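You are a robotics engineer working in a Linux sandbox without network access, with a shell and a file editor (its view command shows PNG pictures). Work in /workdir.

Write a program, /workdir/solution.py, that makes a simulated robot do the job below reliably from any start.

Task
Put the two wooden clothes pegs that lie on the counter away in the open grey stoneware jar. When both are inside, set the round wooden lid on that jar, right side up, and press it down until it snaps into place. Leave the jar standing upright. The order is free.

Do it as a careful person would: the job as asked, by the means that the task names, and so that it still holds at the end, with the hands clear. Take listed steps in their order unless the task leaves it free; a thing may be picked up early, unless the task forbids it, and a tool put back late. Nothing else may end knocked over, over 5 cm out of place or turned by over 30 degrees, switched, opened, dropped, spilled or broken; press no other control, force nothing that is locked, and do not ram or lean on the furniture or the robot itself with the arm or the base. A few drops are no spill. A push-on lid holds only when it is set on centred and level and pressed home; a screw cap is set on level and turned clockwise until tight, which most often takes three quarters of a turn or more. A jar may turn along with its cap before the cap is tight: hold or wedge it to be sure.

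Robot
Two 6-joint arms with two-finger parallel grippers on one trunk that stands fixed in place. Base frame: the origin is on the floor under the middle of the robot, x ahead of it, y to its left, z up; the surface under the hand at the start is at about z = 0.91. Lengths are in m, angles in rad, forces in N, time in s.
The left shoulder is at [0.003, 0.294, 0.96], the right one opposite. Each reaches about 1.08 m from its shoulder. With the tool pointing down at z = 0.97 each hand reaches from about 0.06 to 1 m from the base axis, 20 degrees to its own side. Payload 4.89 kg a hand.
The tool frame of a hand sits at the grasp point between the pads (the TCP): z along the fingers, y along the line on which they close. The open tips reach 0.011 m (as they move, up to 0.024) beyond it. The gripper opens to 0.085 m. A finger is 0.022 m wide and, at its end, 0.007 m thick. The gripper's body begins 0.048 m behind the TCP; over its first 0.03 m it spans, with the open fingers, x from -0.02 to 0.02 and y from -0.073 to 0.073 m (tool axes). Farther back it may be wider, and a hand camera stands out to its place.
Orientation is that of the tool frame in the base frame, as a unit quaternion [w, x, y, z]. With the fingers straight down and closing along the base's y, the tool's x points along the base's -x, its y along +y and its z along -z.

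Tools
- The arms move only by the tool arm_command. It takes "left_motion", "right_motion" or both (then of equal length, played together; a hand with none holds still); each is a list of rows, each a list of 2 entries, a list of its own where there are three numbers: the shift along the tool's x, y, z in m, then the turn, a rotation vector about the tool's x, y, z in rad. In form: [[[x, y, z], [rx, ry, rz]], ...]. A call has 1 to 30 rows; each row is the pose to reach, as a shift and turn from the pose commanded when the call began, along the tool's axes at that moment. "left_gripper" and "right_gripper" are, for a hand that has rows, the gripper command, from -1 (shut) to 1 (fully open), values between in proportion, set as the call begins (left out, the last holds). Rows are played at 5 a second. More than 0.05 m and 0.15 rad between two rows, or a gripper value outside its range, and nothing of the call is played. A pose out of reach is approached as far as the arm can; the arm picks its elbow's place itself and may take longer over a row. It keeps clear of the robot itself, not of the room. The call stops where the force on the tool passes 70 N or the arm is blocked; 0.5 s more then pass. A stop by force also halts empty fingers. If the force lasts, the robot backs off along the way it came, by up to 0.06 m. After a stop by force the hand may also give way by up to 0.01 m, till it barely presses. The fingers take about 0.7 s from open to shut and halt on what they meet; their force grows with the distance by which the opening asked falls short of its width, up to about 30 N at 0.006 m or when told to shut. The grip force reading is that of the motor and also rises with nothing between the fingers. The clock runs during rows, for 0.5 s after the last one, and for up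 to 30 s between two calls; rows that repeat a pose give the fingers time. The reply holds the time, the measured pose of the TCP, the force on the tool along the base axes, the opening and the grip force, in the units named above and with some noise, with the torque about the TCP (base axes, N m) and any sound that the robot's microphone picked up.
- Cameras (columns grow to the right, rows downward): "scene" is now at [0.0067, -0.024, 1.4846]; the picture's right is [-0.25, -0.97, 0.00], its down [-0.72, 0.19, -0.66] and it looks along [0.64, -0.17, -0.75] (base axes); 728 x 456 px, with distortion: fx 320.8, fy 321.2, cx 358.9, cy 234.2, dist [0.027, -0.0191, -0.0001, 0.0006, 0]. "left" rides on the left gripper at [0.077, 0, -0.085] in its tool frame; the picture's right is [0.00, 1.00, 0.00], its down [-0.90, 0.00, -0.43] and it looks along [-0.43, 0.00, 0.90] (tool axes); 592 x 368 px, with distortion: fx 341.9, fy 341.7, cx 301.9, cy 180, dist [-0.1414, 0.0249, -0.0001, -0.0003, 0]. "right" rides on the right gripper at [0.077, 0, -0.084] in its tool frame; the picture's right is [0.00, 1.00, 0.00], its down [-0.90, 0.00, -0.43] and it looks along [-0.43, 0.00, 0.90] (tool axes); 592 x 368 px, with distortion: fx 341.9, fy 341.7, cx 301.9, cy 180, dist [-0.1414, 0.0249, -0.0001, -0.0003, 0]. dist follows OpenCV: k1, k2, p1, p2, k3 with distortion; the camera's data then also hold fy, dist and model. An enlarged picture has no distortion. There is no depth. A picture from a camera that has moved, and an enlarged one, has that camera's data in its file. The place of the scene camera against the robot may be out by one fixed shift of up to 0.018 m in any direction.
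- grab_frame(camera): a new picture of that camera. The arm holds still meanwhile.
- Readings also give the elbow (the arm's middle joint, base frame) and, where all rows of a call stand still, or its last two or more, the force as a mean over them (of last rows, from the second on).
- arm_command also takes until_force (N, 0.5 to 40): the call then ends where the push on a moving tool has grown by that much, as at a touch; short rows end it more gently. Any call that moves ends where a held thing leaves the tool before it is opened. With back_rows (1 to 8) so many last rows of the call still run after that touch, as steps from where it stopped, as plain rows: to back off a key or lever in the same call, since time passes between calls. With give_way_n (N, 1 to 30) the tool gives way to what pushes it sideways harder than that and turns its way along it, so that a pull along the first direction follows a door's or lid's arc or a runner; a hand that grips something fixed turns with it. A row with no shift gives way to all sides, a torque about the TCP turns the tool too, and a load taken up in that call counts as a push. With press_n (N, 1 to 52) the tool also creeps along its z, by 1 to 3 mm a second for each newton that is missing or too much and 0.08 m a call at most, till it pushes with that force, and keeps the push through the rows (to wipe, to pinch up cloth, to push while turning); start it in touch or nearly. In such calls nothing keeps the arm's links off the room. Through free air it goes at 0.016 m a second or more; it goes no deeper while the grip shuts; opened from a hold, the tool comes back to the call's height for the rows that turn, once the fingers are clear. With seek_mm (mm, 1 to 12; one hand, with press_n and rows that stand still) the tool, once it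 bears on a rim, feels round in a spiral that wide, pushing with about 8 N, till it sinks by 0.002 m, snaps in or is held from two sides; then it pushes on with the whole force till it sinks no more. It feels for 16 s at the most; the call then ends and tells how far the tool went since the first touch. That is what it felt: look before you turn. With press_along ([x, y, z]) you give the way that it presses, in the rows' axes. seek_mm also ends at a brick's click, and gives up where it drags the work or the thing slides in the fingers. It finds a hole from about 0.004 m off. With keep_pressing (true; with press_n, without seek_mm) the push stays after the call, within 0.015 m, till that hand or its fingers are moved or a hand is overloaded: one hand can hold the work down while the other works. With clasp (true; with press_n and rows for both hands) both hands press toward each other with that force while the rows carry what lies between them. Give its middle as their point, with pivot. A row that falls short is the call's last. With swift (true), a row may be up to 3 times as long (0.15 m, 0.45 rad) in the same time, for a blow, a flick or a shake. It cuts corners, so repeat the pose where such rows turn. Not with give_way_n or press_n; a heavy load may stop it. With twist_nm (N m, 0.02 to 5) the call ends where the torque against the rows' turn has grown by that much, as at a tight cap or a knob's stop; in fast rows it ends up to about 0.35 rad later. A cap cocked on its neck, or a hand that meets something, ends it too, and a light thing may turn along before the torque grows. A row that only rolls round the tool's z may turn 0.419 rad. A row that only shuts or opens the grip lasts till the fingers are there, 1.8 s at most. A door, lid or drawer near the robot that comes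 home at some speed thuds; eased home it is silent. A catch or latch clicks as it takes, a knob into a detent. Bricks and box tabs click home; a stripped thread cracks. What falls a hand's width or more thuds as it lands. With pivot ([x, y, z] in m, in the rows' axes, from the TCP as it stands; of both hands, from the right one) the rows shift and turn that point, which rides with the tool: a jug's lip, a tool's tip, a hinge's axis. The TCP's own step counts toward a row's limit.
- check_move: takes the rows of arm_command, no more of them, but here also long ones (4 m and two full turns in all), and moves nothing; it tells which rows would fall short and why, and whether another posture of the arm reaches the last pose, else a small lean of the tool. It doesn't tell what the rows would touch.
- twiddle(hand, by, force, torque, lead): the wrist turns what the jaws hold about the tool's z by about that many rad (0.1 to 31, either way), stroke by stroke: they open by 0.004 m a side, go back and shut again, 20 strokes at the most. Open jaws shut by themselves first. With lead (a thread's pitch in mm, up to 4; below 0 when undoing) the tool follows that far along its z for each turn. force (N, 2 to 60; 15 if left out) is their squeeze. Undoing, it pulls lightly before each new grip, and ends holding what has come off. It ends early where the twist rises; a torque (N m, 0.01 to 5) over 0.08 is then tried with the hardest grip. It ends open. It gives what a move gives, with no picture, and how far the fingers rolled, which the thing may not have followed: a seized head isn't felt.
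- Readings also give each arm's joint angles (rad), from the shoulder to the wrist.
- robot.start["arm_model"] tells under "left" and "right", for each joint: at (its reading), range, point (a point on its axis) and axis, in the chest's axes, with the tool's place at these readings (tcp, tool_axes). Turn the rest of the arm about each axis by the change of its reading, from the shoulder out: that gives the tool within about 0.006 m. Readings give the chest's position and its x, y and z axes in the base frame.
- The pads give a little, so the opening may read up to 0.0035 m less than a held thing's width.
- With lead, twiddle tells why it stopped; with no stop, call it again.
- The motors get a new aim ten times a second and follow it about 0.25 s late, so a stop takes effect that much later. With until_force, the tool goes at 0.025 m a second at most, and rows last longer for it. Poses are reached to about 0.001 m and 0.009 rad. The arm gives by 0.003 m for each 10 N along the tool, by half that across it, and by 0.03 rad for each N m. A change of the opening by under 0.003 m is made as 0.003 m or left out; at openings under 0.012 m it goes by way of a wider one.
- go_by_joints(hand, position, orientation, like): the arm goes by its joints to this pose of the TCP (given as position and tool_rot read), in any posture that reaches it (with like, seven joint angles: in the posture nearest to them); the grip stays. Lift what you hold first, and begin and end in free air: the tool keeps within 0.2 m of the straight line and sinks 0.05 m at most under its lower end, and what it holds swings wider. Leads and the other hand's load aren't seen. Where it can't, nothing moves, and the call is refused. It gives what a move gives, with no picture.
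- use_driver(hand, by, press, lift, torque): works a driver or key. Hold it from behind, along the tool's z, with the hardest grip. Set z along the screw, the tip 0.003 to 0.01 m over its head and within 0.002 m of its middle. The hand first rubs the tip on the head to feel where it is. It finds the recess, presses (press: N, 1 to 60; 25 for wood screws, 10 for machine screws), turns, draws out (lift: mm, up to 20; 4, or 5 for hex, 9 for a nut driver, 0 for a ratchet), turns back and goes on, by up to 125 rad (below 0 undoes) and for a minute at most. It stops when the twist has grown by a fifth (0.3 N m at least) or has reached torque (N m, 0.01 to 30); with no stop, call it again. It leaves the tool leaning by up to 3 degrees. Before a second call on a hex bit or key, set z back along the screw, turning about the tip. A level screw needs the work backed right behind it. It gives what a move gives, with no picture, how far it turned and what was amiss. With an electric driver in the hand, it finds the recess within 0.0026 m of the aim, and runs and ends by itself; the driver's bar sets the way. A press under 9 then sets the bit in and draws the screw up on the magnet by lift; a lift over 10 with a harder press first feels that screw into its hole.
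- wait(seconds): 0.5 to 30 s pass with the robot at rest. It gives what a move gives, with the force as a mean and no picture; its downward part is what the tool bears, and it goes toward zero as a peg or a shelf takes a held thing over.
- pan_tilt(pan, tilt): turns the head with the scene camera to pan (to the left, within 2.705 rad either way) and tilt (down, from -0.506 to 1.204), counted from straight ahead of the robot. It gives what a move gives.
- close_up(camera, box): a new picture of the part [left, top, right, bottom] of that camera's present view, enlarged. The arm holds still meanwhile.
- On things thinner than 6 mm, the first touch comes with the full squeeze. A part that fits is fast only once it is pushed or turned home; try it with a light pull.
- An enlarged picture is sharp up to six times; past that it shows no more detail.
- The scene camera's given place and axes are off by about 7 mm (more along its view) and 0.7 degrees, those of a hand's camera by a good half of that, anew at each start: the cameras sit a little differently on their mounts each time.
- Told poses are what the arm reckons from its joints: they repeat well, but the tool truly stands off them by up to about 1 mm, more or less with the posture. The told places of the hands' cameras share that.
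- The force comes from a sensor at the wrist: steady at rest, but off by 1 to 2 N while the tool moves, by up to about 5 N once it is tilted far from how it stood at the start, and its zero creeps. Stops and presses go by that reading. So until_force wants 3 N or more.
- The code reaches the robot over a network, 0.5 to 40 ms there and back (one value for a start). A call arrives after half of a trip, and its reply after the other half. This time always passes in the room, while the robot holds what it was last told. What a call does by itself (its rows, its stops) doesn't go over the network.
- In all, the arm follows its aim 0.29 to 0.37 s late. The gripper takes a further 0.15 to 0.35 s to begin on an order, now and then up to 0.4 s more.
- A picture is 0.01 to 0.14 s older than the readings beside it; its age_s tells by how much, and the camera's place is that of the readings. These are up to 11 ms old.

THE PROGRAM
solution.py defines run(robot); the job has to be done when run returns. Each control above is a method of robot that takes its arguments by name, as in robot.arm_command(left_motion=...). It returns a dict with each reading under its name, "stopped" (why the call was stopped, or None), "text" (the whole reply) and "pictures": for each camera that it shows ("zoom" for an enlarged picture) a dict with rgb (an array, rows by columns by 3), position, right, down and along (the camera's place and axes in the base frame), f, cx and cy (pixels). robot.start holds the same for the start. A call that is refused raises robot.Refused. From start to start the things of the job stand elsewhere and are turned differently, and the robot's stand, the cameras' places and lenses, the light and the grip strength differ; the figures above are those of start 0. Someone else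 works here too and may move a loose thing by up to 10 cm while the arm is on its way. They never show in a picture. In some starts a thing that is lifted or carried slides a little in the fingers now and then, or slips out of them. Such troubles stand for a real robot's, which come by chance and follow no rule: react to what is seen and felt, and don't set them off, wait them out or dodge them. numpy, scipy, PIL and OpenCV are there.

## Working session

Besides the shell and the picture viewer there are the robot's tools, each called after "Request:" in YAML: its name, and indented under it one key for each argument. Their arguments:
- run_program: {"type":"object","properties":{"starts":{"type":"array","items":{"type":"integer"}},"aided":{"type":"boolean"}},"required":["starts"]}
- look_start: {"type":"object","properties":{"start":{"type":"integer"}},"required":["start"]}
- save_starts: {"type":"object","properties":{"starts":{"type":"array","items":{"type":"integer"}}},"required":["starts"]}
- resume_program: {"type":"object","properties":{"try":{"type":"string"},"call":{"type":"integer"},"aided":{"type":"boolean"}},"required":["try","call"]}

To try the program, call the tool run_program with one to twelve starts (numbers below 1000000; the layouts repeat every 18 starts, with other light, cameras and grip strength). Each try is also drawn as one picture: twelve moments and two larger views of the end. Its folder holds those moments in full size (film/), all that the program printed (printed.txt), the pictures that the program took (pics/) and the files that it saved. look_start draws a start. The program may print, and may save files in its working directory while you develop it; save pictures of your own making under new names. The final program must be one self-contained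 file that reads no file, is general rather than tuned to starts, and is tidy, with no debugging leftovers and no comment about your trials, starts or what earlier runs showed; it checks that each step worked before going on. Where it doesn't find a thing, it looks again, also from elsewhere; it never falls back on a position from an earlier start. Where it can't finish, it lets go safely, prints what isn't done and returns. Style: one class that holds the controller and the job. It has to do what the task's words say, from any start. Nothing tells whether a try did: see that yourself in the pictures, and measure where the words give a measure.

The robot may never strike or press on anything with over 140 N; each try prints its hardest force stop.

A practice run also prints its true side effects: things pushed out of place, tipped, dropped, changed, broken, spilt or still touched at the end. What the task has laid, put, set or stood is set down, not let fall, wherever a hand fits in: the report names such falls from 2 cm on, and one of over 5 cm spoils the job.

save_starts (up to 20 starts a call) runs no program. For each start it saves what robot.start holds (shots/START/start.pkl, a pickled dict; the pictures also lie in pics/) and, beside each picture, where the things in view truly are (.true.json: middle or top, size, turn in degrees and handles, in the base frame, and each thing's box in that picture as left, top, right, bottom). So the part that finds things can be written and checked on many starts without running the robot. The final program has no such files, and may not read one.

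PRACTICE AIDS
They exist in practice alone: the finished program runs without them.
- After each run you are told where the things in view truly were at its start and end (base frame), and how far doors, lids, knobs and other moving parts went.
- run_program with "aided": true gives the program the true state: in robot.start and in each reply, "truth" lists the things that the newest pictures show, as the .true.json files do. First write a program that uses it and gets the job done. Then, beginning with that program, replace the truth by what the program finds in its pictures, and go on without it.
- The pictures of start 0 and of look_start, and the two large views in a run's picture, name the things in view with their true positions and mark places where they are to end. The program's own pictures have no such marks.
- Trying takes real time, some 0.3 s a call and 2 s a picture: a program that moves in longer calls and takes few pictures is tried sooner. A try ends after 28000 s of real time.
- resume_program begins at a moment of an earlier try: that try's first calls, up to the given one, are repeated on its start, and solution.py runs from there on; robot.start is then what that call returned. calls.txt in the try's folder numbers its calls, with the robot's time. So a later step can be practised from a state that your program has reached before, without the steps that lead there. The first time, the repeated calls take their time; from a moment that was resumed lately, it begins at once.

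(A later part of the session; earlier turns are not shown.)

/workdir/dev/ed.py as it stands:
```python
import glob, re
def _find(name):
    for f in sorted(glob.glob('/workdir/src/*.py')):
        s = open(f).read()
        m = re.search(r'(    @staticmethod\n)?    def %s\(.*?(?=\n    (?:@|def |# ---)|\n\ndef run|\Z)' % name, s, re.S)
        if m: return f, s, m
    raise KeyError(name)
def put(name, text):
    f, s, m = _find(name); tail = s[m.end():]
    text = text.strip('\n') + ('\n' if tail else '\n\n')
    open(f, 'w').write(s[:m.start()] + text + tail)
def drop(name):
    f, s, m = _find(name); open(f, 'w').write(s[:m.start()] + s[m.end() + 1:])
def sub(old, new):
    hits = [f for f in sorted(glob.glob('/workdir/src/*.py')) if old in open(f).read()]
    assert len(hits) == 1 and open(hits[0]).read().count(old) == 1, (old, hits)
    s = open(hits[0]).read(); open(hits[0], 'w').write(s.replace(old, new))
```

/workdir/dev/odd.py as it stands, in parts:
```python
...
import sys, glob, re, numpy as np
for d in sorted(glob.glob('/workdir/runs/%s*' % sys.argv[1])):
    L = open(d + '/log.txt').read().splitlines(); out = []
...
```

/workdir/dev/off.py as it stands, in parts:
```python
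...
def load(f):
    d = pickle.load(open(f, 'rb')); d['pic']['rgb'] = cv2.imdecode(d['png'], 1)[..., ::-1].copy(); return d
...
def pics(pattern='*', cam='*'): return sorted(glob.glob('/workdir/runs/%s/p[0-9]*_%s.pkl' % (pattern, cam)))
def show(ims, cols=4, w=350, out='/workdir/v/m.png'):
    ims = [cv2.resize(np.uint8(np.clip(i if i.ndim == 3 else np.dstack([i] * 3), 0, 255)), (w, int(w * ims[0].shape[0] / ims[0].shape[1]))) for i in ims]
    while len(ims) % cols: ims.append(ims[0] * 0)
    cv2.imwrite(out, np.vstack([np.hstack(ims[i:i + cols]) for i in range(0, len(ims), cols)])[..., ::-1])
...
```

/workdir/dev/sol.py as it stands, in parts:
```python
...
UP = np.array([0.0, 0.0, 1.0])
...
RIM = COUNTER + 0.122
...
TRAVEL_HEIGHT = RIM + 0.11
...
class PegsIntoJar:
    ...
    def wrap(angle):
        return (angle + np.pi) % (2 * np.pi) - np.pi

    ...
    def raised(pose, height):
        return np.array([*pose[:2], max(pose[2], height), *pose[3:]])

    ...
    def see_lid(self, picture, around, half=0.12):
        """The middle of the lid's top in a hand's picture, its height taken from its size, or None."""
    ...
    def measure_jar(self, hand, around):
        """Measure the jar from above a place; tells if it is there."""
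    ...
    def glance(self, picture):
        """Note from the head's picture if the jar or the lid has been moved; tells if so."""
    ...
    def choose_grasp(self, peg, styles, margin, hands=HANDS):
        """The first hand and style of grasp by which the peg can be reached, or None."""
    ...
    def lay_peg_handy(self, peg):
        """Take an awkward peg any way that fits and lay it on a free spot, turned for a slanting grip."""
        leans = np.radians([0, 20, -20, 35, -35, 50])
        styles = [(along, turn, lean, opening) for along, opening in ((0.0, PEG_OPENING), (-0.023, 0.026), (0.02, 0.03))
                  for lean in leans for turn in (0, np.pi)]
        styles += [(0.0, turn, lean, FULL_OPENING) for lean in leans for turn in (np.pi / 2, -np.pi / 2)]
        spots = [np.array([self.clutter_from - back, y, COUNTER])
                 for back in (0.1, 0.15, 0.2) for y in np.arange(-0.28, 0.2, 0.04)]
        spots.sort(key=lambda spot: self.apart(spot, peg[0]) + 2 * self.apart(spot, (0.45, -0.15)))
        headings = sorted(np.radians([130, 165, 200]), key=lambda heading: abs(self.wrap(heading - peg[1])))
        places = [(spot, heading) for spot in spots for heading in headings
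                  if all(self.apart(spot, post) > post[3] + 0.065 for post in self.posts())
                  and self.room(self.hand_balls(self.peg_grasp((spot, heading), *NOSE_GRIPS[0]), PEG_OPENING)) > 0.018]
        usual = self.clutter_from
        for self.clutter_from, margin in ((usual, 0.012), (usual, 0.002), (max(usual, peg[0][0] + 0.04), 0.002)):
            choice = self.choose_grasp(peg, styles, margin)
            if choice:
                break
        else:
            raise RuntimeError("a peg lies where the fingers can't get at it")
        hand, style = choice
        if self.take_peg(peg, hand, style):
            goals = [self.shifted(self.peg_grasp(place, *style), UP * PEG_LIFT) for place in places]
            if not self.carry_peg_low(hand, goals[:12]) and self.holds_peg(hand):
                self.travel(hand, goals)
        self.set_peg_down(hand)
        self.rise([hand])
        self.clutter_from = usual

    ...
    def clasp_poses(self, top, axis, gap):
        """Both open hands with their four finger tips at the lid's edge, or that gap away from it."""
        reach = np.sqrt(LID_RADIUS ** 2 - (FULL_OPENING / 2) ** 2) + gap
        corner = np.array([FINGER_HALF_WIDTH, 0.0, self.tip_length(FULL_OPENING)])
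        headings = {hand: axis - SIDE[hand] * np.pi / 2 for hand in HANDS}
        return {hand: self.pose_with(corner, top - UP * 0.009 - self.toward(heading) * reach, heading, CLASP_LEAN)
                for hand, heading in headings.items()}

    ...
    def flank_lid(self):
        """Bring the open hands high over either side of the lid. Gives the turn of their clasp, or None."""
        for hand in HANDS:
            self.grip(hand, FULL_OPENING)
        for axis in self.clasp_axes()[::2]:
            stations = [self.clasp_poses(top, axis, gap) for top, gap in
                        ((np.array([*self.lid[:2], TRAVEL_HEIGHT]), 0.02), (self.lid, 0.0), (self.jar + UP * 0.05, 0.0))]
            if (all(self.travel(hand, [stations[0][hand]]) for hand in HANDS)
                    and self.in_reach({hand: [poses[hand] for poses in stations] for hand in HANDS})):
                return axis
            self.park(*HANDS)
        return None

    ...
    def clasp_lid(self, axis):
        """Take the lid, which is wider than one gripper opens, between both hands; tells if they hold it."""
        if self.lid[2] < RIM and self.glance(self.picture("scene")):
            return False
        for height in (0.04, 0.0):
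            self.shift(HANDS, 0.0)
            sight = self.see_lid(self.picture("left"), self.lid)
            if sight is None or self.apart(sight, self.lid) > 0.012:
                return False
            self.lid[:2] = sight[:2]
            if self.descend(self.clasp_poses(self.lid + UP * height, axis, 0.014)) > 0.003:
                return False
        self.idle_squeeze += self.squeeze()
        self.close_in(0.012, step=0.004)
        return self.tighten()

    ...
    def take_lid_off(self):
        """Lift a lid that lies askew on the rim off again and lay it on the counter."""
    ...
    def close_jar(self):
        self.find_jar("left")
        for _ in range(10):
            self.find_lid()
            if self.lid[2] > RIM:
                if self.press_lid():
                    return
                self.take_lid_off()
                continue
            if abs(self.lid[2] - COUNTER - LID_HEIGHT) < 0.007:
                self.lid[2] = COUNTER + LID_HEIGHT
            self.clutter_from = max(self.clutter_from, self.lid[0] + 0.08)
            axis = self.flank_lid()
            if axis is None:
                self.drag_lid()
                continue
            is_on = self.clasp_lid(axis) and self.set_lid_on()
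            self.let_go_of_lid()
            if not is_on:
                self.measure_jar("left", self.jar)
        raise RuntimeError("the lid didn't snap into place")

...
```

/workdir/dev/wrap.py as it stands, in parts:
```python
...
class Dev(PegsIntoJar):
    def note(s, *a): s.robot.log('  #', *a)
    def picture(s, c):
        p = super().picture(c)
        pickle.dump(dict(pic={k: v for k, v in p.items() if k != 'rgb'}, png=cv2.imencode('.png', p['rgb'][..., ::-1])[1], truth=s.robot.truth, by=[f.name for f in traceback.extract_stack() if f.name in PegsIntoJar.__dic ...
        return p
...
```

```bash
cd /workdir; grep -h -B2 "clasp_lid -> False" runs/022_start6/log.txt | cut -c1-100 | head -8; awk -F'[][ ]' '$2>=137' runs/022_start5/log.txt | sed 's/peg \[[^|]*| //g; s/  */ /g' | cut -c1-190; cat > /tmp/t3.py <<'E'
import sys; sys.path.insert(0,'/workdir/dev')
from off import *
C=pickle.load(open('/workdir/runs/%s/calls.pkl'%sys.argv[1],'rb'))
for n,r in C:
    if int(sys.argv[2])<=n<=int(sys.argv[3]):
        t=[(x['centre'],x.get('tilt')) for x in r.get('truth',[]) if x['name'] in('stoneware jar','lid') and 'centre' in x]
        print(n, (np.array(r['left_position'])+r['right_position'])/2, np.array(r['left_wrist_force'])+r['right_wrist_force'], t)
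E
python3 /tmp/t3.py 022_start5 166 216
```

```text
[101 124s] flank_lid -> -0.0873
[103 125s] see_lid -> None
[103 125s] clasp_lid -> False jar [ 0.5624 -0.0207  1.032 ] lid [ 0.5616 -0.0215  1.053 ] TRUE peg [
--
[129 155s] see_lid -> [ 0.5618 -0.0207  1.0585]
[132 158s] see_lid -> None
[132 158s] clasp_lid -> False jar [ 0.5624 -0.0207  1.032 ] lid [ 0.5618 -0.0207  1.053 ] TRUE peg [
--
[141 172s] see_lid -> [0.4446 0.1969 0.9385]
[141 172s] find_lid -> None jar [0.5937 0.0483 1.032 ] lid [0.4446 0.1969 0.9385] TRUE jar [0.588, 0.05, 0.971] y89 t0 | lid [0.446, 0.196, 0.924] y-92 t0
[146 177s] flank_lid -> 0.0000
[147 177s] glance -> False
[149 178s] see_lid -> [0.4444 0.1977 0.9395]
[152 186s] see_lid -> [0.4445 0.1972 0.9368]
[159 195s] clasp_lid -> True jar [0.5937 0.0483 1.032 ] lid [0.4445 0.1972 0.9375] TRUE jar [0.588, 0.05, 0.971] y89 t0 | lid [0.445, 0.197, 0.924] y-91 t0
[165 202s] see_jar -> (array([0.5899, 0.0495, 1.032 ]), 0.05442898865343874)
[166 202s] see_jar -> (array([0.5914, 0.048 , 1.032 ]), 0.05547670914938036)
[180 220s] # dipped 0.0108 13.1500
[183 226s] # levelled 1 6.1000 12.4500
[188 232s] see_jar -> (array([0.5942, 0.0442, 1.032 ]), 0.05459120210521705)
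[189 232s] see_jar -> (array([0.5956, 0.0419, 1.032 ]), 0.05594977475343528)
[191 232s] see_jar -> (array([0.5944, 0.0441, 1.032 ]), 0.05448776121493645)
[192 232s] see_jar -> (array([0.5961, 0.0428, 1.032 ]), 0.055178973924108476)
[206 251s] # dipped 0.0129 11.8500
[210 258s] # levelled 0 0.2000 12.4000
[215 265s] # sank 0.0044 0.0251 12.4000
[215 265s] set_lid_on -> True jar [0.5945 0.0364 1.032 ] lid [0.5945 0.0364 1.0495] TRUE jar [0.594, 0.036, 0.971] y87 t0 | lid [0.595, 0.036, 1.037] y-91 t0
[224 274s] see_lid -> [0.5936 0.0367 1.0511]
[224 274s] find_lid -> None jar [0.5945 0.0364 1.032 ] lid [0.5936 0.0367 1.0511] TRUE jar [0.594, 0.036, 0.971] y87 t0 | lid [0.594, 0.036, 1.037] y-92 t0
[230 283s] ! stopped in row 4 (right hand): the force on the tool changed by as much as 0.0852 0.0300
[230 283s] # touch 0.0025
[231 285s] ! snap 0.0852 0.0307
[231 285s] # pressed 0.0010 True
[233 288s] press_lid -> True jar [0.5945 0.0364 1.032 ] lid [0.5936 0.0367 1.0511] TRUE jar [0.594, 0.036, 0.971] y87 t0 | lid [0.594, 0.036, 1.036] y-92 t0
[235 291s] cpu 2.5843
167 [0.5442 0.0485 1.0696] [-0.1  1.9 -0.9] [([0.588, 0.05, 0.971], 0), ([0.544, 0.048, 1.062], 0)]
168 [0.5938 0.0488 1.0694] [ 0.   1.3 -1.1] [([0.588, 0.05, 0.971], 0), ([0.594, 0.048, 1.062], 0)]
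169 [0.5939 0.0487 1.0692] [-0.1  1.4 -1. ] [([0.588, 0.05, 0.971], 0), ([0.594, 0.048, 1.062], 0)]
170 [0.5938 0.0516 1.0671] [ 0.5  2.2 -0.3] [([0.588, 0.05, 0.971], 0), ([0.594, 0.052, 1.06], 7)]
171 [0.5939 0.0515 1.0658] [ 0.1  2.7 -0.5] [([0.588, 0.05, 0.971], 0), ([0.594, 0.052, 1.058], 7)]
172 [0.5938 0.0515 1.0642] [-0.2  3.1  0.2] [([0.588, 0.05, 0.971], 0), ([0.594, 0.052, 1.057], 7)]
173 [0.5941 0.0515 1.0629] [ 0.4  2.5 -0.2] [([0.588, 0.05, 0.971], 0), ([0.594, 0.052, 1.055], 7)]
174 [0.5938 0.0515 1.0612] [1.2 2.2 0. ] [([0.588, 0.05, 0.971], 0), ([0.594, 0.052, 1.054], 7)]
175 [0.5938 0.0513 1.0595] [ 0.9  2.7 -0.2] [([0.588, 0.05, 0.971], 0), ([0.594, 0.052, 1.052], 7)]
176 [0.5938 0.0517 1.0579] [0.9 2.  0.4] [([0.588, 0.05, 0.971], 0), ([0.594, 0.052, 1.051], 7)]
177 [0.5939 0.0517 1.057 ] [1.7 2.9 0.9] [([0.588, 0.05, 0.971], 0), ([0.594, 0.052, 1.049], 7)]
178 [0.5938 0.0522 1.0564] [0.3 4.  3.1] [([0.588, 0.05, 0.971], 0), ([0.594, 0.052, 1.049], 6)]
179 [0.594  0.0517 1.0558] [-0.9  5.2  7.9] [([0.588, 0.05, 0.971], 0), ([0.594, 0.052, 1.048], 5)]
180 [0.5941 0.0516 1.0563] [0.8 1.6 2.4] [([0.588, 0.05, 0.971], 0), ([0.594, 0.052, 1.049], 6)]
181 [0.5939 0.0403 1.0571] [0.2 6.4 1.3] [([0.591, 0.046, 0.974], 4), ([0.594, 0.041, 1.05], 6)]
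182 [0.5939 0.0411 1.056 ] [1.  5.4 3.8] [([0.592, 0.046, 0.974], 3), ([0.594, 0.041, 1.049], 4)]
183 [0.5941 0.0427 1.0543] [1.9 7.  5.8] [([0.592, 0.046, 0.974], 3), ([0.595, 0.043, 1.047], 3)]
184 [0.5938 0.0423 1.0606] [ 0.6  1.8 -0.5] [([0.593, 0.044, 0.971], 0), ([0.594, 0.042, 1.053], 0)]
185 [0.5935 0.0419 1.0694] [ 1.5  0.7 -0.8] [([0.593, 0.044, 0.971], 0), ([0.594, 0.042, 1.062], 0)]
186 [0.5444 0.0457 1.0696] [1.1 1.4 0. ] [([0.593, 0.044, 0.971], 0), ([0.545, 0.045, 1.062], 0)]
187 [0.4943 0.0485 1.0698] [ 1.8  1.9 -0.5] [([0.593, 0.044, 0.971], 0), ([0.495, 0.048, 1.063], 1)]
190 [0.4947 0.0437 1.069 ] [ 0.8  2.4 -0.7] [([0.593, 0.044, 0.971], 0), ([0.495, 0.043, 1.062], 1)]
193 [0.5446 0.043  1.0695] [-0.2  1.6 -0.7] [([0.593, 0.044, 0.971], 0), ([0.545, 0.043, 1.062], 1)]
194 [0.5942 0.0425 1.0697] [ 0.5  1.8 -0.6] [([0.593, 0.044, 0.971], 0), ([0.595, 0.042, 1.062], 0)]
195 [0.5949 0.0454 1.0671] [ 0.7  1.7 -0.3] [([0.593, 0.044, 0.971], 0), ([0.595, 0.046, 1.06], 6)]
196 [0.5948 0.0453 1.0655] [ 0.3  2.4 -0.4] [([0.593, 0.044, 0.971], 0), ([0.595, 0.046, 1.058], 6)]
197 [0.5946 0.0459 1.0641] [ 1.   2.2 -0.9] [([0.593, 0.044, 0.971], 0), ([0.595, 0.046, 1.057], 7)]
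198 [0.5949 0.0455 1.0626] [0.6 2.1 0.2] [([0.593, 0.044, 0.971], 0), ([0.595, 0.046, 1.055], 7)]
199 [0.5949 0.0455 1.0614] [0.3 2.1 0.4] [([0.593, 0.044, 0.971], 0), ([0.595, 0.046, 1.054], 7)]
200 [0.5949 0.0453 1.0598] [1.2 3.  0.1] [([0.593, 0.044, 0.971], 0), ([0.595, 0.046, 1.052], 7)]
201 [0.5949 0.0452 1.0582] [0.6 1.9 0.4] [([0.593, 0.044, 0.971], 0), ([0.595, 0.046, 1.051], 7)]
202 [0.5945 0.0459 1.0568] [ 0.7  2.  -0.1] [([0.593, 0.044, 0.971], 0), ([0.595, 0.046, 1.049], 7)]
203 [0.5945 0.0457 1.0553] [ 0.5  2.4 -0.2] [([0.593, 0.044, 0.971], 0), ([0.595, 0.046, 1.048], 7)]
204 [0.5945 0.0458 1.0543] [0.1 2.3 2. ] [([0.593, 0.044, 0.971], 0), ([0.595, 0.046, 1.047], 7)]
205 [0.5943 0.0458 1.0539] [-2.3  3.   7.3] [([0.593, 0.044, 0.971], 0), ([0.595, 0.046, 1.047], 7)]
206 [0.5948 0.0458 1.0542] [0.3 2.6 2.7] [([0.593, 0.044, 0.971], 0), ([0.595, 0.046, 1.047], 6)]
207 [0.5947 0.0343 1.0556] [-0.2  5.6  0.8] [([0.594, 0.038, 0.972], 1), ([0.595, 0.035, 1.049], 8)]
208 [0.5947 0.0349 1.0536] [0.  5.5 0.6] [([0.594, 0.038, 0.971], 0), ([0.595, 0.035, 1.046], 5)]
209 [0.5944 0.0356 1.0515] [-0.1  4.7 -0.8] [([0.594, 0.037, 0.971], 0), ([0.595, 0.036, 1.044], 2)]
210 [0.5946 0.0362 1.049 ] [-1.1  2.7 -0.1] [([0.594, 0.037, 0.971], 0), ([0.595, 0.036, 1.042], 0)]
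211 [0.5947 0.0362 1.0471] [ 0.1  2.3 -0.3] [([0.594, 0.037, 0.971], 0), ([0.595, 0.036, 1.04], 0)]
212 [0.5943 0.0362 1.0459] [-0.7  4.2 -0.4] [([0.594, 0.036, 0.971], 0), ([0.595, 0.036, 1.039], 0)]
213 [0.5945 0.0364 1.0446] [0.3 2.7 0.7] [([0.594, 0.036, 0.971], 0), ([0.595, 0.036, 1.037], 0)]
214 [0.5946 0.0364 1.0445] [-1.8  2.4  5.1] [([0.594, 0.036, 0.971], 0), ([0.595, 0.036, 1.037], 0)]
215 [0.5945 0.0364 1.0446] [0.  2.5 1.6] [([0.594, 0.036, 0.971], 0), ([0.595, 0.036, 1.037], 0)]
216 [0.5941 0.036  1.0445] [0.8 3.3 0.1] [([0.594, 0.036, 0.971], 0), ([0.594, 0.036, 1.037], 0)]
```

```bash
cd /workdir && cat > /tmp/e5.py <<'E'
import sys; sys.path.insert(0,'/workdir/dev')
from ed import *
sub('''        if self.lid[2] < RIM and self.glance(self.picture("scene")):
''','''        on_counter = self.lid[2] < RIM
        if on_counter and self.glance(self.picture("scene")):
''')
sub('''            sight = self.see_lid(self.picture("left"), self.lid)
''','''            sight = self.see_lid(self.picture("left"), self.lid) if on_counter else self.lid
''')
sub('''                self.take_lid_off()
                continue
''','''                self.take_lid_off()
                self.measure_jar("left", self.jar)
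                continue
''')
sub('''        usual = self.clutter_from
        for self.clutter_from, margin in ((usual, 0.012), (usual, 0.002), (max(usual, peg[0][0] + 0.04), 0.002)):
            choice = self.choose_grasp(peg, styles, margin)
            if choice:
                break
        else:
            raise''','''        usual = self.clutter_from
        choice = self.choose_grasp(peg, styles, 0.012) or self.choose_grasp(peg, styles, 0.002)
        if choice is None:
            self.clutter_from = max(usual, peg[0][0] + 0.04)
            choice = self.choose_grasp(peg, styles, 0.002)
        if choice is None:
            raise''')
sub('''            stations = [self.clasp_poses(top, axis, gap) for top, gap in
                        ((np.array([*self.lid[:2], TRAVEL_HEIGHT]), 0.02), (self.lid, 0.0), (self.jar + UP * 0.05, 0.0))]
''','''            stations = [self.clasp_poses(self.raised(self.lid, TRAVEL_HEIGHT), axis, 0.02),
                        self.clasp_poses(self.lid, axis, 0.0), self.clasp_poses(self.jar + UP * 0.05, axis, 0.0)]
''')
drop('note')
E
python3 /tmp/e5.py && cat > dev/build.sh <<'E'
cd /workdir; cat src/*.py > dev/sol.py
if [ "$1" = dev ]; then cat dev/sol.py dev/wrap.py $2 > solution.py; else grep -v 'self\.note(' dev/sol.py > solution.py; fi
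python3 -m py_compile solution.py
E
sh dev/build.sh; grep -n "note" solution.py; awk 'length>120' solution.py; python3 -m pyflakes solution.py 2>&1 | head; wc -l solution.py; grep -n -A4 -e "-- looking" solution.py
```

```text
521:        """The peg nearest a place in a hand's picture, or None. The others are noted as being in the way."""
python3.13: No module named pyflakes
1138 solution.py
535:    # ------------------------------------------------------------------ looking
536-
537-    def picture(self, camera):
538-        """A new picture, with the camera's place put right as far as that is known."""
539-        picture = dict(self.robot.grab_frame(camera=camera)["pictures"][camera])
```

Request:
run_program:
  starts: [1000,1001,1002,1003,1004,1005,1006,1007,1008,1009,1010,1011]

```text
start 1000: the program ran to its end; ended at 393 s after 303 calls; force stops 0; side effects: none; picture: runs/023_start1000/film.png
truly, at the start (base frame, m): clothes peg middle [0.341, -0.185, 0.915], turned 135.0 degrees; clothes peg middle [0.309, -0.267, 0.915], turned 21.0 degrees; stoneware jar middle [0.558, -0.081, 0.971], turned -52.0 degrees; lid middle [0.46, 0.15, 0.924], turned -90.0 degrees; clothes peg leg middle [0.311, -0.259, 0.915], turned to -0.0 degrees (shut 0.0, open 16.0); clothes peg leg middle [0.332, -0.188, 0.915], turned to -0.0 degrees (shut 0.0, open 16.0); radish seed dish middle [0.68, -0.34, 0.933], turned -90.0 degrees; kitchen scale tare button middle [0.568, -0.571, 0.929], slid to -0.0 (shut 0.0, open 0.002); kitchen scale middle [0.65, -0.51, 0.919], turned -86.0 degrees
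truly, at the end (base frame, m): stoneware jar middle [0.558, -0.088, 0.971], turned -53.0 degrees; lid middle [0.558, -0.088, 1.036], turned -91.0 degrees; radish seed dish middle [0.68, -0.34, 0.933], turned -90.0 degrees; kitchen scale tare button middle [0.568, -0.571, 0.929], slid to -0.0 (shut 0.0, open 0.002)
truly, parts that move: clothes peg leg turns from 0 (shut) to 16 (open) degrees: -0 at the start, -0 to -0 on the way, -0 at the end; clothes peg leg turns from 0 (shut) to 16 (open) degrees: -0 at the start, -0 to -0 on the way, -0 at the end; kitchen scale tare button slides from 0 (shut) to 2 (open) mm: -0 at the start, -0 to -0 on the way, -0 at the end; seed cupboard drawer slides from 0 (shut) to 475 (open) mm: 0 at the start, 0 to 0 on the way, 0 at the end; clothes peg leg turns from 0 (shut) to 16 (open) degrees: -0 at the start, -0 to -0 on the way, -0 at the end; clothes peg leg turns from 0 (shut) to 16 (open) degrees: -0 at the start, -0 to -0 on the way, -0 at the end; clothes peg leg turns from 0 (shut) to 16 (open) degrees: -0 at the start, -0 to -0 on the way, -0 at the end; clothes peg leg turns from 0 (shut) to 16 (open) degrees: -0 at the start, -0 to -0 on the way, -0 at the end
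Done: both pegs are in the jar and its lid has snapped into place.

start 1001: the program ran to its end; ended at 240 s after 183 calls; force stops 0; side effects: none; picture: runs/023_start1001/film.png
truly, at the start (base frame, m): clothes peg middle [0.398, -0.094, 0.915], turned 148.0 degrees; clothes peg middle [0.407, -0.304, 0.915], turned -50.0 degrees; stoneware jar middle [0.56, 0.079, 0.971], turned 3.0 degrees; lid middle [0.46, 0.25, 0.924], turned -90.0 degrees; clothes peg leg middle [0.39, -0.098, 0.915], turned to -0.0 degrees (shut 0.0, open 16.0); clothes peg leg middle [0.416, -0.303, 0.915], turned to -0.0 degrees (shut 0.0, open 16.0)
truly, at the end (base frame, m): stoneware jar middle [0.561, 0.076, 0.971], turned 1.0 degrees; lid middle [0.561, 0.076, 1.036], turned -92.0 degrees; kitchen scale tare button middle [0.568, -0.471, 0.929], slid to -0.0 (shut 0.0, open 0.002); kitchen scale middle [0.65, -0.41, 0.919], turned -86.0 degrees; rag middle [0.668, 0.332, 0.915], its own corners [[0.525, 0.409, 0.911], [0.624, 0.195, 0.911], [0.775, 0.239, 0.924], [0.586, 0.381, 0.914]], 61% lying open; radish seed dish middle [0.68, -0.24, 0.933], turned -90.0 degrees
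truly, parts that move: clothes peg leg turns from 0 (shut) to 16 (open) degrees: -0 at the start, -0 to -0 on the way, -0 at the end; clothes peg leg turns from 0 (shut) to 16 (open) degrees: -0 at the start, -0 to -0 on the way, -0 at the end; kitchen scale tare button slides from 0 (shut) to 2 (open) mm: -0 at the start, -0 to -0 on the way, -0 at the end; clothes peg leg turns from 0 (shut) to 16 (open) degrees: -0 at the start, -0 to -0 on the way, -0 at the end; seed cupboard drawer slides from 0 (shut) to 475 (open) mm: 0 at the start, 0 to 0 on the way, 0 at the end; dial turns from 0 (shut) to 355 (open) degrees: 0 at the start, 0 to 0 on the way, 0 at the end; clothes peg leg turns from 0 (shut) to 16 (open) degrees: -0 at the start, -0 to -0 on the way, -0 at the end; clothes peg leg turns from 0 (shut) to 16 (open) degrees: -0 at the start, -0 to -0 on the way, -0 at the end
Done: both pegs are in the jar and its lid has snapped into place.

start 1002: the program ran to its end; ended at 292 s after 235 calls; force stops 0; side effects: none; picture: runs/023_start1002/film.png
truly, at the start (base frame, m): clothes peg middle [0.38, -0.337, 0.915], turned -155.0 degrees; clothes peg middle [0.467, -0.277, 0.915], turned -146.0 degrees; stoneware jar middle [0.554, 0.036, 0.971], turned 167.0 degrees; clothes peg leg middle [0.467, -0.286, 0.915], turned to -0.0 degrees (shut 0.0, open 16.0); lid middle [0.46, 0.2, 0.924], turned -90.0 degrees; clothes peg leg middle [0.38, -0.345, 0.915], turned to -0.0 degrees (shut 0.0, open 16.0)
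truly, at the end (base frame, m): stoneware jar middle [0.552, 0.029, 0.971], turned 166.0 degrees; lid middle [0.552, 0.029, 1.036], turned -92.0 degrees; kitchen scale tare button middle [0.568, -0.521, 0.929], slid to -0.0 (shut 0.0, open 0.002); radish seed dish middle [0.68, -0.29, 0.933], turned -90.0 degrees; kitchen scale middle [0.65, -0.46, 0.919], turned -86.0 degrees; rag middle [0.668, 0.282, 0.915], its own corners [[0.525, 0.359, 0.911], [0.624, 0.145, 0.911], [0.775, 0.189, 0.924], [0.586, 0.331, 0.914]], 61% lying open
truly, parts that move: clothes peg leg turns from 0 (shut) to 16 (open) degrees: -0 at the start, -0 to -0 on the way, -0 at the end; clothes peg leg turns from 0 (shut) to 16 (open) degrees: -0 at the start, -0 to 0.2 on the way, 0.2 at the end; kitchen scale tare button slides from 0 (shut) to 2 (open) mm: -0 at the start, -0 to -0 on the way, -0 at the end; clothes peg leg turns from 0 (shut) to 16 (open) degrees: -0 at the start, -0 to -0 on the way, -0 at the end; seed cupboard drawer slides from 0 (shut) to 475 (open) mm: 0 at the start, 0 to 0 on the way, 0 at the end; clothes peg leg turns from 0 (shut) to 16 (open) degrees: 0.2 at the start, 0.2 to 0.2 on the way, 0.2 at the end; clothes peg leg turns from 0 (shut) to 16 (open) degrees: 0.1 at the start, 0.1 to 0.1 on the way, 0.1 at the end; clothes peg leg turns from 0 (shut) to 16 (open) degrees: 0.1 at the start, -0 to 0.1 on the way, -0 at the end
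Done: both pegs are in the jar and its lid has snapped into place.

start 1003: the program ran to its end; ended at 231 s after 180 calls; force stops 0; side effects: none; picture: runs/023_start1003/film.png
truly, at the start (base frame, m): clothes peg middle [0.379, -0.031, 0.915], turned -169.0 degrees; clothes peg middle [0.441, -0.494, 0.915], turned 116.0 degrees; stoneware jar middle [0.555, -0.012, 0.971], turned -139.0 degrees; lid middle [0.46, 0.15, 0.924], turned -90.0 degrees; clothes peg leg middle [0.376, -0.04, 0.915], turned to -0.0 degrees (shut 0.0, open 16.0); clothes peg leg middle [0.433, -0.494, 0.915], turned to -0.0 degrees (shut 0.0, open 16.0); radish seed dish middle [0.68, -0.34, 0.933], turned -90.0 degrees; kitchen scale tare button middle [0.568, -0.571, 0.929], slid to -0.0 (shut 0.0, open 0.002); kitchen scale middle [0.65, -0.51, 0.919], turned -86.0 degrees
truly, at the end (base frame, m): stoneware jar middle [0.555, -0.014, 0.971], turned -140.0 degrees; lid middle [0.555, -0.014, 1.036], turned -91.0 degrees; radish seed dish middle [0.68, -0.34, 0.933], turned -90.0 degrees; kitchen scale tare button middle [0.568, -0.571, 0.929], slid to -0.0 (shut 0.0, open 0.002)
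truly, parts that move: clothes peg leg turns from 0 (shut) to 16 (open) degrees: -0 at the start, -0 to -0 on the way, -0 at the end; clothes peg leg turns from 0 (shut) to 16 (open) degrees: -0 at the start, -0 to -0 on the way, -0 at the end; kitchen scale tare button slides from 0 (shut) to 2 (open) mm: -0 at the start, -0 to -0 on the way, -0 at the end; clothes peg leg turns from 0 (shut) to 16 (open) degrees: -0 at the start, -0 to -0 on the way, -0 at the end; seed cupboard drawer slides from 0 (shut) to 475 (open) mm: 0 at the start, 0 to 0 on the way, 0 at the end; dial turns from 0 (shut) to 355 (open) degrees: 0 at the start, 0 to 0 on the way, 0 at the end; clothes peg leg turns from 0 (shut) to 16 (open) degrees: -0 at the start, -0 to -0 on the way, -0 at the end; clothes peg leg turns from 0 (shut) to 16 (open) degrees: -0 at the start, -0 to -0 on the way, -0 at the end
Done: both pegs are in the jar and its lid has snapped into place.

start 1004: the program ran to its end; ended at 346 s after 275 calls; force stops 0; side effects: none; picture: runs/023_start1004/film.png
truly, at the start (base frame, m): clothes peg middle [0.417, -0.205, 0.915], turned 102.0 degrees; clothes peg middle [0.27, -0.301, 0.915], turned 162.0 degrees; stoneware jar middle [0.557, 0.002, 0.971], turned 171.0 degrees; clothes peg leg middle [0.408, -0.202, 0.915], turned to -0.0 degrees (shut 0.0, open 16.0); lid middle [0.46, 0.2, 0.924], turned -90.0 degrees; clothes peg leg middle [0.264, -0.307, 0.915], turned to -0.0 degrees (shut 0.0, open 16.0)
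truly, at the end (base frame, m): stoneware jar middle [0.559, -0.004, 0.971], turned 171.0 degrees; kitchen scale tare button middle [0.568, -0.521, 0.929], slid to -0.0 (shut 0.0, open 0.002); lid middle [0.559, -0.004, 1.036], turned -86.0 degrees; radish seed dish middle [0.68, -0.29, 0.933], turned -90.0 degrees; kitchen scale middle [0.65, -0.46, 0.919], turned -86.0 degrees; rag middle [0.668, 0.282, 0.915], its own corners [[0.525, 0.359, 0.911], [0.624, 0.145, 0.911], [0.775, 0.189, 0.924], [0.586, 0.331, 0.914]], 61% lying open
truly, parts that move: clothes peg leg turns from 0 (shut) to 16 (open) degrees: -0 at the start, -0 to -0 on the way, -0 at the end; clothes peg leg turns from 0 (shut) to 16 (open) degrees: -0 at the start, -0 to -0 on the way, -0 at the end; kitchen scale tare button slides from 0 (shut) to 2 (open) mm: -0 at the start, -0 to -0 on the way, -0 at the end; clothes peg leg turns from 0 (shut) to 16 (open) degrees: -0 at the start, -0 to 0.1 on the way, -0 at the end; seed cupboard drawer slides from 0 (shut) to 475 (open) mm: 0 at the start, 0 to 0 on the way, 0 at the end; clothes peg leg turns from 0 (shut) to 16 (open) degrees: -0 at the start, -0 to -0 on the way, -0 at the end; clothes peg leg turns from 0 (shut) to 16 (open) degrees: -0 at the start, -0 to -0 on the way, -0 at the end; clothes peg leg turns from 0 (shut) to 16 (open) degrees: -0 at the start, -0 to -0 on the way, -0 at the end
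Done: both pegs are in the jar and its lid has snapped into place.

start 1005: the program ran to its end; ended at 258 s after 203 calls; force stops 0; side effects: none; picture: runs/023_start1005/film.png
truly, at the start (base frame, m): clothes peg middle [0.317, -0.048, 0.915], turned -90.0 degrees; clothes peg middle [0.468, -0.431, 0.915], turned -3.0 degrees; stoneware jar middle [0.556, 0.063, 0.971], turned 90.0 degrees; lid middle [0.46, 0.2, 0.924], turned -90.0 degrees; rag middle [0.668, 0.282, 0.915], its own corners [[0.525, 0.359, 0.911], [0.624, 0.145, 0.911], [0.775, 0.189, 0.924], [0.586, 0.331, 0.914]], 61% lying open; clothes peg leg middle [0.325, -0.053, 0.915], turned to -0.0 degrees (shut 0.0, open 16.0); radish seed pouch middle [0.77, 0.164, 0.973]
truly, at the end (base frame, m): stoneware jar middle [0.554, 0.058, 0.971], turned 90.0 degrees; lid middle [0.554, 0.058, 1.036], turned -89.0 degrees; kitchen scale tare button middle [0.568, -0.521, 0.929], slid to -0.0 (shut 0.0, open 0.002); radish seed dish middle [0.68, -0.29, 0.933], turned -90.0 degrees; kitchen scale middle [0.65, -0.46, 0.919], turned -86.0 degrees; rag middle [0.668, 0.282, 0.915], its own corners [[0.525, 0.359, 0.911], [0.624, 0.145, 0.911], [0.775, 0.189, 0.924], [0.586, 0.331, 0.914]], 61% lying open
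truly, parts that move: clothes peg leg turns from 0 (shut) to 16 (open) degrees: -0 at the start, -0 to 0.3 on the way, -0 at the end; kitchen scale tare button slides from 0 (shut) to 2 (open) mm: -0 at the start, -0 to -0 on the way, -0 at the end; clothes peg leg turns from 0 (shut) to 16 (open) degrees: -0 at the start, -0 to -0 on the way, -0 at the end; clothes peg leg turns from 0 (shut) to 16 (open) degrees: -0 at the start, -0 to -0 on the way, -0 at the end; seed cupboard drawer slides from 0 (shut) to 475 (open) mm: 0 at the start, 0 to 0 on the way, 0 at the end; clothes peg leg turns from 0 (shut) to 16 (open) degrees: -0 at the start, -0 to -0 on the way, -0 at the end; clothes peg leg turns from 0 (shut) to 16 (open) degrees: -0 at the start, -0 to -0 on the way, -0 at the end; dial turns from 0 (shut) to 355 (open) degrees: 0 at the start, 0 to 0 on the way, 0 at the end
Done: both pegs are in the jar and its lid has snapped into place.

start 1006: the program ran to its end; ended at 246 s after 182 calls; force stops 0; side effects: none; picture: runs/023_start1006/film.png
truly, at the start (base frame, m): clothes peg middle [0.418, 0.034, 0.915], turned -175.0 degrees; clothes peg middle [0.246, -0.188, 0.915], turned 97.0 degrees; stoneware jar middle [0.551, 0.029, 0.971], turned 11.0 degrees; lid middle [0.46, 0.25, 0.924], turned -90.0 degrees; clothes peg leg middle [0.414, 0.026, 0.915], turned to -0.0 degrees (shut 0.0, open 16.0); rag middle [0.668, 0.332, 0.915], its own corners [[0.525, 0.409, 0.911], [0.624, 0.195, 0.911], [0.775, 0.239, 0.924], [0.586, 0.381, 0.914]], 61% lying open; clothes peg leg middle [0.238, -0.184, 0.915], turned to -0.0 degrees (shut 0.0, open 16.0); radish seed dish middle [0.68, -0.24, 0.933], turned -90.0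 degrees; radish seed pouch middle [0.77, 0.214, 0.973]; mesh lid middle [0.7, 0.0, 0.919], turned -90.0 degrees; measuring cup middle [0.83, -0.135, 0.936], turned 10.0 degrees
truly, at the end (base frame, m): stoneware jar middle [0.553, 0.027, 0.971], turned 9.0 degrees; kitchen scale tare button middle [0.568, -0.471, 0.929], slid to -0.0 (shut 0.0, open 0.002); lid middle [0.553, 0.027, 1.036], turned -90.0 degrees; kitchen scale middle [0.65, -0.41, 0.919], turned -86.0 degrees; rag middle [0.668, 0.332, 0.915], its own corners [[0.525, 0.409, 0.911], [0.624, 0.195, 0.911], [0.775, 0.239, 0.924], [0.586, 0.381, 0.914]], 61% lying open; radish seed dish middle [0.68, -0.24, 0.933], turned -90.0 degrees
truly, parts that move: clothes peg leg turns from 0 (shut) to 16 (open) degrees: -0 at the start, -0 to -0 on the way, -0 at the end; clothes peg leg turns from 0 (shut) to 16 (open) degrees: -0 at the start, -0 to -0 on the way, -0 at the end; kitchen scale tare button slides from 0 (shut) to 2 (open) mm: -0 at the start, -0 to -0 on the way, -0 at the end; clothes peg leg turns from 0 (shut) to 16 (open) degrees: -0 at the start, -0 to -0 on the way, -0 at the end; seed cupboard drawer slides from 0 (shut) to 475 (open) mm: 0 at the start, 0 to 0 on the way, 0 at the end; right crockery cupboard door turns from 0 (shut) to 108 (open) degrees: 0 at the start, 0 to 0 on the way, 0 at the end; clothes peg leg turns from 0 (shut) to 16 (open) degrees: -0 at the start, -0 to -0 on the way, -0 at the end; clothes peg leg turns from 0 (shut) to 16 (open) degrees: -0 at the start, -0 to -0 on the way, -0 at the end
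Done: both pegs are in the jar and its lid has snapped into place.

start 1007: the program ran to its end; ended at 262 s after 209 calls; force stops 0; side effects: none; picture: runs/023_start1007/film.png
truly, at the start (base frame, m): clothes peg middle [0.403, -0.177, 0.915], turned 44.0 degrees; clothes peg middle [0.318, -0.057, 0.915], turned -177.0 degrees; stoneware jar middle [0.58, 0.034, 0.971], turned 161.0 degrees; clothes peg leg middle [0.401, -0.168, 0.915], turned to -0.0 degrees (shut 0.0, open 16.0); lid middle [0.46, 0.2, 0.924], turned -90.0 degrees; clothes peg leg middle [0.314, -0.065, 0.915], turned to -0.0 degrees (shut 0.0, open 16.0); radish seed dish middle [0.68, -0.29, 0.933], turned -90.0 degrees; mesh lid middle [0.7, -0.05, 0.919], turned -90.0 degrees; rag middle [0.668, 0.282, 0.915], its own corners [[0.525, 0.359, 0.911], [0.624, 0.145, 0.911], [0.775, 0.189, 0.924], [0.586, 0.331, 0.914]], 61% lying open; radish seed pouch middle [0.77, 0.164, 0.973]
truly, at the end (base frame, m): stoneware jar middle [0.58, 0.029, 0.971], turned 160.0 degrees; lid middle [0.58, 0.029, 1.036], turned -89.0 degrees; kitchen scale tare button middle [0.568, -0.521, 0.929], slid to -0.0 (shut 0.0, open 0.002); radish seed dish middle [0.68, -0.29, 0.933], turned -90.0 degrees; kitchen scale middle [0.65, -0.46, 0.919], turned -86.0 degrees; rag middle [0.668, 0.282, 0.915], its own corners [[0.525, 0.359, 0.911], [0.624, 0.145, 0.911], [0.775, 0.189, 0.924], [0.586, 0.331, 0.914]], 61% lying open
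truly, parts that move: clothes peg leg turns from 0 (shut) to 16 (open) degrees: -0 at the start, -0 to -0 on the way, -0 at the end; clothes peg leg turns from 0 (shut) to 16 (open) degrees: -0 at the start, -0 to -0 on the way, -0 at the end; clothes peg leg turns from 0 (shut) to 16 (open) degrees: -0 at the start, -0 to -0 on the way, -0 at the end; kitchen scale tare button slides from 0 (shut) to 2 (open) mm: -0 at the start, -0 to -0 on the way, -0 at the end; seed cupboard drawer slides from 0 (shut) to 475 (open) mm: 0 at the start, 0 to 0 on the way, 0 at the end; clothes peg leg turns from 0 (shut) to 16 (open) degrees: -0 at the start, -0 to -0 on the way, -0 at the end; clothes peg leg turns from 0 (shut) to 16 (open) degrees: -0 at the start, -0 to -0 on the way, -0 at the end; clothes peg leg turns from 0 (shut) to 16 (open) degrees: -0 at the start, -0 to -0 on the way, -0 at the end
Done: both pegs are in the jar and its lid has snapped into place.

start 1008: the program ran to its end; ended at 297 s after 225 calls; force stops 0; side effects: none; picture: runs/023_start1008/film.png
truly, at the start (base frame, m): clothes peg middle [0.465, 0.02, 0.915], turned -70.0 degrees; clothes peg middle [0.424, -0.381, 0.915], turned 47.0 degrees; stoneware jar middle [0.618, -0.01, 0.971], turned 55.0 degrees; clothes peg leg middle [0.421, -0.372, 0.915], turned to -0.0 degrees (shut 0.0, open 16.0); lid middle [0.51, 0.2, 0.924], turned -90.0 degrees; clothes peg leg middle [0.473, 0.018, 0.915], turned to -0.0 degrees (shut 0.0, open 16.0)
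truly, at the end (base frame, m): stoneware jar middle [0.618, -0.017, 0.971], turned 54.0 degrees; lid middle [0.618, -0.017, 1.036], turned -90.0 degrees; kitchen scale tare button middle [0.618, -0.521, 0.929], slid to -0.0 (shut 0.0, open 0.002)
truly, parts that move: clothes peg leg turns from 0 (shut) to 16 (open) degrees: -0 at the start, -0 to -0 on the way, -0 at the end; clothes peg leg turns from 0 (shut) to 16 (open) degrees: -0 at the start, -0 to -0 on the way, -0 at the end; clothes peg leg turns from 0 (shut) to 16 (open) degrees: -0 at the start, -0 to -0 on the way, -0 at the end; kitchen scale tare button slides from 0 (shut) to 2 (open) mm: -0 at the start, -0 to -0 on the way, -0 at the end; seed cupboard drawer slides from 0 (shut) to 475 (open) mm: 0 at the start, 0 to 0 on the way, 0 at the end; clothes peg leg turns from 0 (shut) to 16 (open) degrees: -0 at the start, -0 to -0 on the way, -0 at the end; clothes peg leg turns from 0 (shut) to 16 (open) degrees: -0 at the start, -0 to -0 on the way, -0 at the end; clothes peg leg turns from 0 (shut) to 16 (open) degrees: -0 at the start, -0 to -0 on the way, -0 at the end
Done: both pegs are in the jar and its lid has snapped into place.

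start 1009: the program ran to its end; ended at 262 s after 202 calls; force stops 0; side effects: none; picture: runs/023_start1009/film.png
truly, at the start (base frame, m): clothes peg middle [0.501, 0.055, 0.915], turned 9.0 degrees; clothes peg middle [0.45, -0.24, 0.915], turned 31.0 degrees; stoneware jar middle [0.63, 0.074, 0.971], turned -102.0 degrees; clothes peg leg middle [0.45, -0.231, 0.915], turned to -0.0 degrees (shut 0.0, open 16.0); clothes peg leg middle [0.504, 0.063, 0.915], turned to -0.0 degrees (shut 0.0, open 16.0); radish seed dish middle [0.73, -0.24, 0.933], turned -90.0 degrees; mesh lid middle [0.75, 0.0, 0.919], turned -90.0 degrees
truly, at the end (base frame, m): stoneware jar middle [0.632, 0.067, 0.971], turned -104.0 degrees; lid middle [0.631, 0.067, 1.037], turned -89.0 degrees; kitchen scale tare button middle [0.618, -0.471, 0.929], slid to -0.0 (shut 0.0, open 0.002)
truly, parts that move: clothes peg leg turns from 0 (shut) to 16 (open) degrees: -0 at the start, -0 to -0 on the way, -0 at the end; clothes peg leg turns from 0 (shut) to 16 (open) degrees: -0 at the start, -0 to -0 on the way, -0 at the end; clothes peg leg turns from 0 (shut) to 16 (open) degrees: -0 at the start, -0 to -0 on the way, -0 at the end; kitchen scale tare button slides from 0 (shut) to 2 (open) mm: -0 at the start, -0 to -0 on the way, -0 at the end; seed cupboard drawer slides from 0 (shut) to 475 (open) mm: 0 at the start, 0 to 0 on the way, 0 at the end; clothes peg leg turns from 0 (shut) to 16 (open) degrees: -0 at the start, -0 to -0 on the way, -0 at the end; clothes peg leg turns from 0 (shut) to 16 (open) degrees: -0 at the start, -0 to -0 on the way, -0 at the end; clothes peg leg turns from 0 (shut) to 16 (open) degrees: -0 at the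 start, -0 to -0 on the way, -0 at the end
Done: both pegs are in the jar and its lid has snapped into place.

start 1010: the program ran to its end; ended at 276 s after 213 calls; force stops 0; side effects: none; picture: runs/023_start1010/film.png
truly, at the start (base frame, m): clothes peg middle [0.338, -0.27, 0.915], turned -112.0 degrees; clothes peg middle [0.302, -0.118, 0.915], turned -60.0 degrees; stoneware jar middle [0.594, 0.02, 0.971], turned 91.0 degrees; lid middle [0.46, 0.15, 0.924], turned -90.0 degrees; clothes peg leg middle [0.311, -0.118, 0.915], turned to -0.0 degrees (shut 0.0, open 16.0); clothes peg leg middle [0.343, -0.277, 0.915], turned to -0.0 degrees (shut 0.0, open 16.0)
truly, at the end (base frame, m): stoneware jar middle [0.596, 0.014, 0.971], turned 87.0 degrees; radish seed dish middle [0.68, -0.34, 0.933], turned -90.0 degrees; lid middle [0.596, 0.014, 1.036], turned -89.0 degrees; kitchen scale tare button middle [0.568, -0.571, 0.929], slid to -0.0 (shut 0.0, open 0.002)
truly, parts that move: clothes peg leg turns from 0 (shut) to 16 (open) degrees: -0 at the start, -0 to -0 on the way, -0 at the end; clothes peg leg turns from 0 (shut) to 16 (open) degrees: -0 at the start, -0 to -0 on the way, -0 at the end; clothes peg leg turns from 0 (shut) to 16 (open) degrees: -0 at the start, -0 to -0 on the way, -0 at the end; seed cupboard drawer slides from 0 (shut) to 475 (open) mm: 0 at the start, 0 to 0 on the way, 0 at the end; clothes peg leg turns from 0 (shut) to 16 (open) degrees: -0 at the start, -0 to -0 on the way, -0 at the end; clothes peg leg turns from 0 (shut) to 16 (open) degrees: -0 at the start, -0 to -0 on the way, -0 at the end; clothes peg leg turns from 0 (shut) to 16 (open) degrees: -0 at the start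, -0 to -0 on the way, -0 at the end; clothes peg leg turns from 0 (shut) to 16 (open) degrees: -0 at the start, -0 to -0 on the way, -0 at the end
Done: both pegs are in the jar and its lid has snapped into place.

start 1011: the program ran to its end; ended at 266 s after 222 calls; force stops 0; side effects: none; picture: runs/023_start1011/film.png
truly, at the start (base frame, m): clothes peg middle [0.298, -0.362, 0.915], turned -47.0 degrees; clothes peg middle [0.289, -0.225, 0.915], turned 56.0 degrees; stoneware jar middle [0.558, -0.006, 0.971], turned 100.0 degrees; lid middle [0.46, 0.15, 0.924], turned -90.0 degrees; clothes peg leg middle [0.285, -0.217, 0.915], turned to -0.0 degrees (shut 0.0, open 16.0); clothes peg leg middle [0.307, -0.36, 0.915], turned to -0.0 degrees (shut 0.0, open 16.0)
truly, at the end (base frame, m): stoneware jar middle [0.558, -0.012, 0.971], turned 97.0 degrees; lid middle [0.558, -0.012, 1.036], turned -89.0 degrees; radish seed dish middle [0.68, -0.34, 0.933], turned -90.0 degrees; kitchen scale tare button middle [0.568, -0.571, 0.929], slid to -0.0 (shut 0.0, open 0.002)
truly, parts that move: clothes peg leg turns from 0 (shut) to 16 (open) degrees: -0 at the start, -0 to -0 on the way, -0 at the end; clothes peg leg turns from 0 (shut) to 16 (open) degrees: -0 at the start, -0 to -0 on the way, -0 at the end; clothes peg leg turns from 0 (shut) to 16 (open) degrees: -0 at the start, -0 to -0 on the way, -0 at the end; kitchen scale tare button slides from 0 (shut) to 2 (open) mm: -0 at the start, -0 to -0 on the way, -0 at the end; seed cupboard drawer slides from 0 (shut) to 475 (open) mm: 0 at the start, 0 to 0 on the way, 0 at the end; dial turns from 0 (shut) to 355 (open) degrees: 0 at the start, 0 to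 0 on the way, 0 at the end; clothes peg leg turns from 0 (shut) to 16 (open) degrees: -0 at the start, -0 to -0 on the way, -0 at the end; clothes peg leg turns from 0 (shut) to 16 (open) degrees: -0 at the start, -0 to -0 on the way, -0 at the end
Done: both pegs are in the jar and its lid has snapped into place.
```

```bash
cd /workdir; cp solution.py dev/clean_023.py; ls runs/023_start1009/pics | grep png | tr '\n' ' '; echo; tail -22 runs/023_start1009/calls.txt | cut -c1-230
```

```text
000_left.png 000_right.png 000_scene.png 006_scene.png 010_right.png 017_right.png 020_scene.png 024_right.png 030_scene.png 032_right.png 036_right.png 047_right.png 059_right.png 063_scene.png 067_right.png 074_scene.png 076_right.png 080_right.png 093_scene.png 097_right.png 102_scene.png 104_right.png 108_right.png 118_right.png 131_right.png 138_left.png 142_left.png 148_left.png 152_left.png 160_scene.png 162_left.png 165_left.png 182_left.png 183_right.png 217_left.png 
181 233.5 s arm_command
182 234.7 s arm_command
183 235.7 s arm_command
184 237.1 s arm_command
185 237.1 s check_move
186 240.1 s arm_command
187 240.1 s check_move
188 241.5 s arm_command
189 242.3 s arm_command
190 242.3 s grab_frame
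191 242.3 s check_move
192 244.9 s arm_command
193 246.7 s arm_command
194 246.7 s check_move
195 250.3 s arm_command
196 252.2 s arm_command
197 255.1 s arm_command
198 256.1 s arm_command
199 256.8 s arm_command
200 258.4 s arm_command
201 258.4 s check_move
202 261.6 s arm_command
```

```bash
cd /workdir && cat runs/023_start1009/pics/138_left.json | tr -d ' \n' | cut -c1-500; echo; cat > dev/inside.py <<'E'
"""For each try: the last look straight into the jar, and the end of the film."""
import sys, glob, json, numpy as np, cv2
tiles = []
for d in sorted(glob.glob('/workdir/runs/%s*' % sys.argv[1])):
    looks = []
    for f in sorted(glob.glob(d + '/pics/*t.json')):
        c = json.load(open(f))
        if abs(c['position'][2] - 1.252) < 0.004 and c['along'][2] < -0.98: looks.append(f[:-4] + 'png')
    a = cv2.imread(looks[-1])[30:230, 200:400].copy()
    b = cv2.imread(sorted(glob.glob(d + '/film/*s.png'))[-1]); h, w = b.shape[:2]
    b = cv2.resize(b[int(.1 * h):int(.8 * h), int(.2 * w):int(.85 * w)], (296, 200), interpolation=cv2.INTER_AREA)
    a = np.uint8(255 * (a / 255.) ** 0.65)
    cv2.putText(b, d.split('start')[1], (4, 190), 0, 0.6, (0, 255, 255), 2); tiles.append(np.hstack([a, b]))
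while len(tiles) % 3: tiles.append(tiles[0] * 0)
cv2.imwrite('/workdir/v/m.png', np.vstack([np.hstack(tiles[i:i + 3]) for i in range(0, len(tiles), 3)]))
E
python3 dev/inside.py 023; sh dev/build.sh dev
```

```text
{"position":[0.6306,0.0725,1.2523],"right":[-0.4968,0.8678,-0.0008],"down":[0.8587,0.4917,0.1442],"along":[0.1255,0.071,-0.9896],"f":341.9,"cx":301.9,"cy":180.0,"fy":341.7,"dist":[-0.1414,0.0249,-0.0001,-0.0003,0],"model":"radial","age_s":0.129}
```

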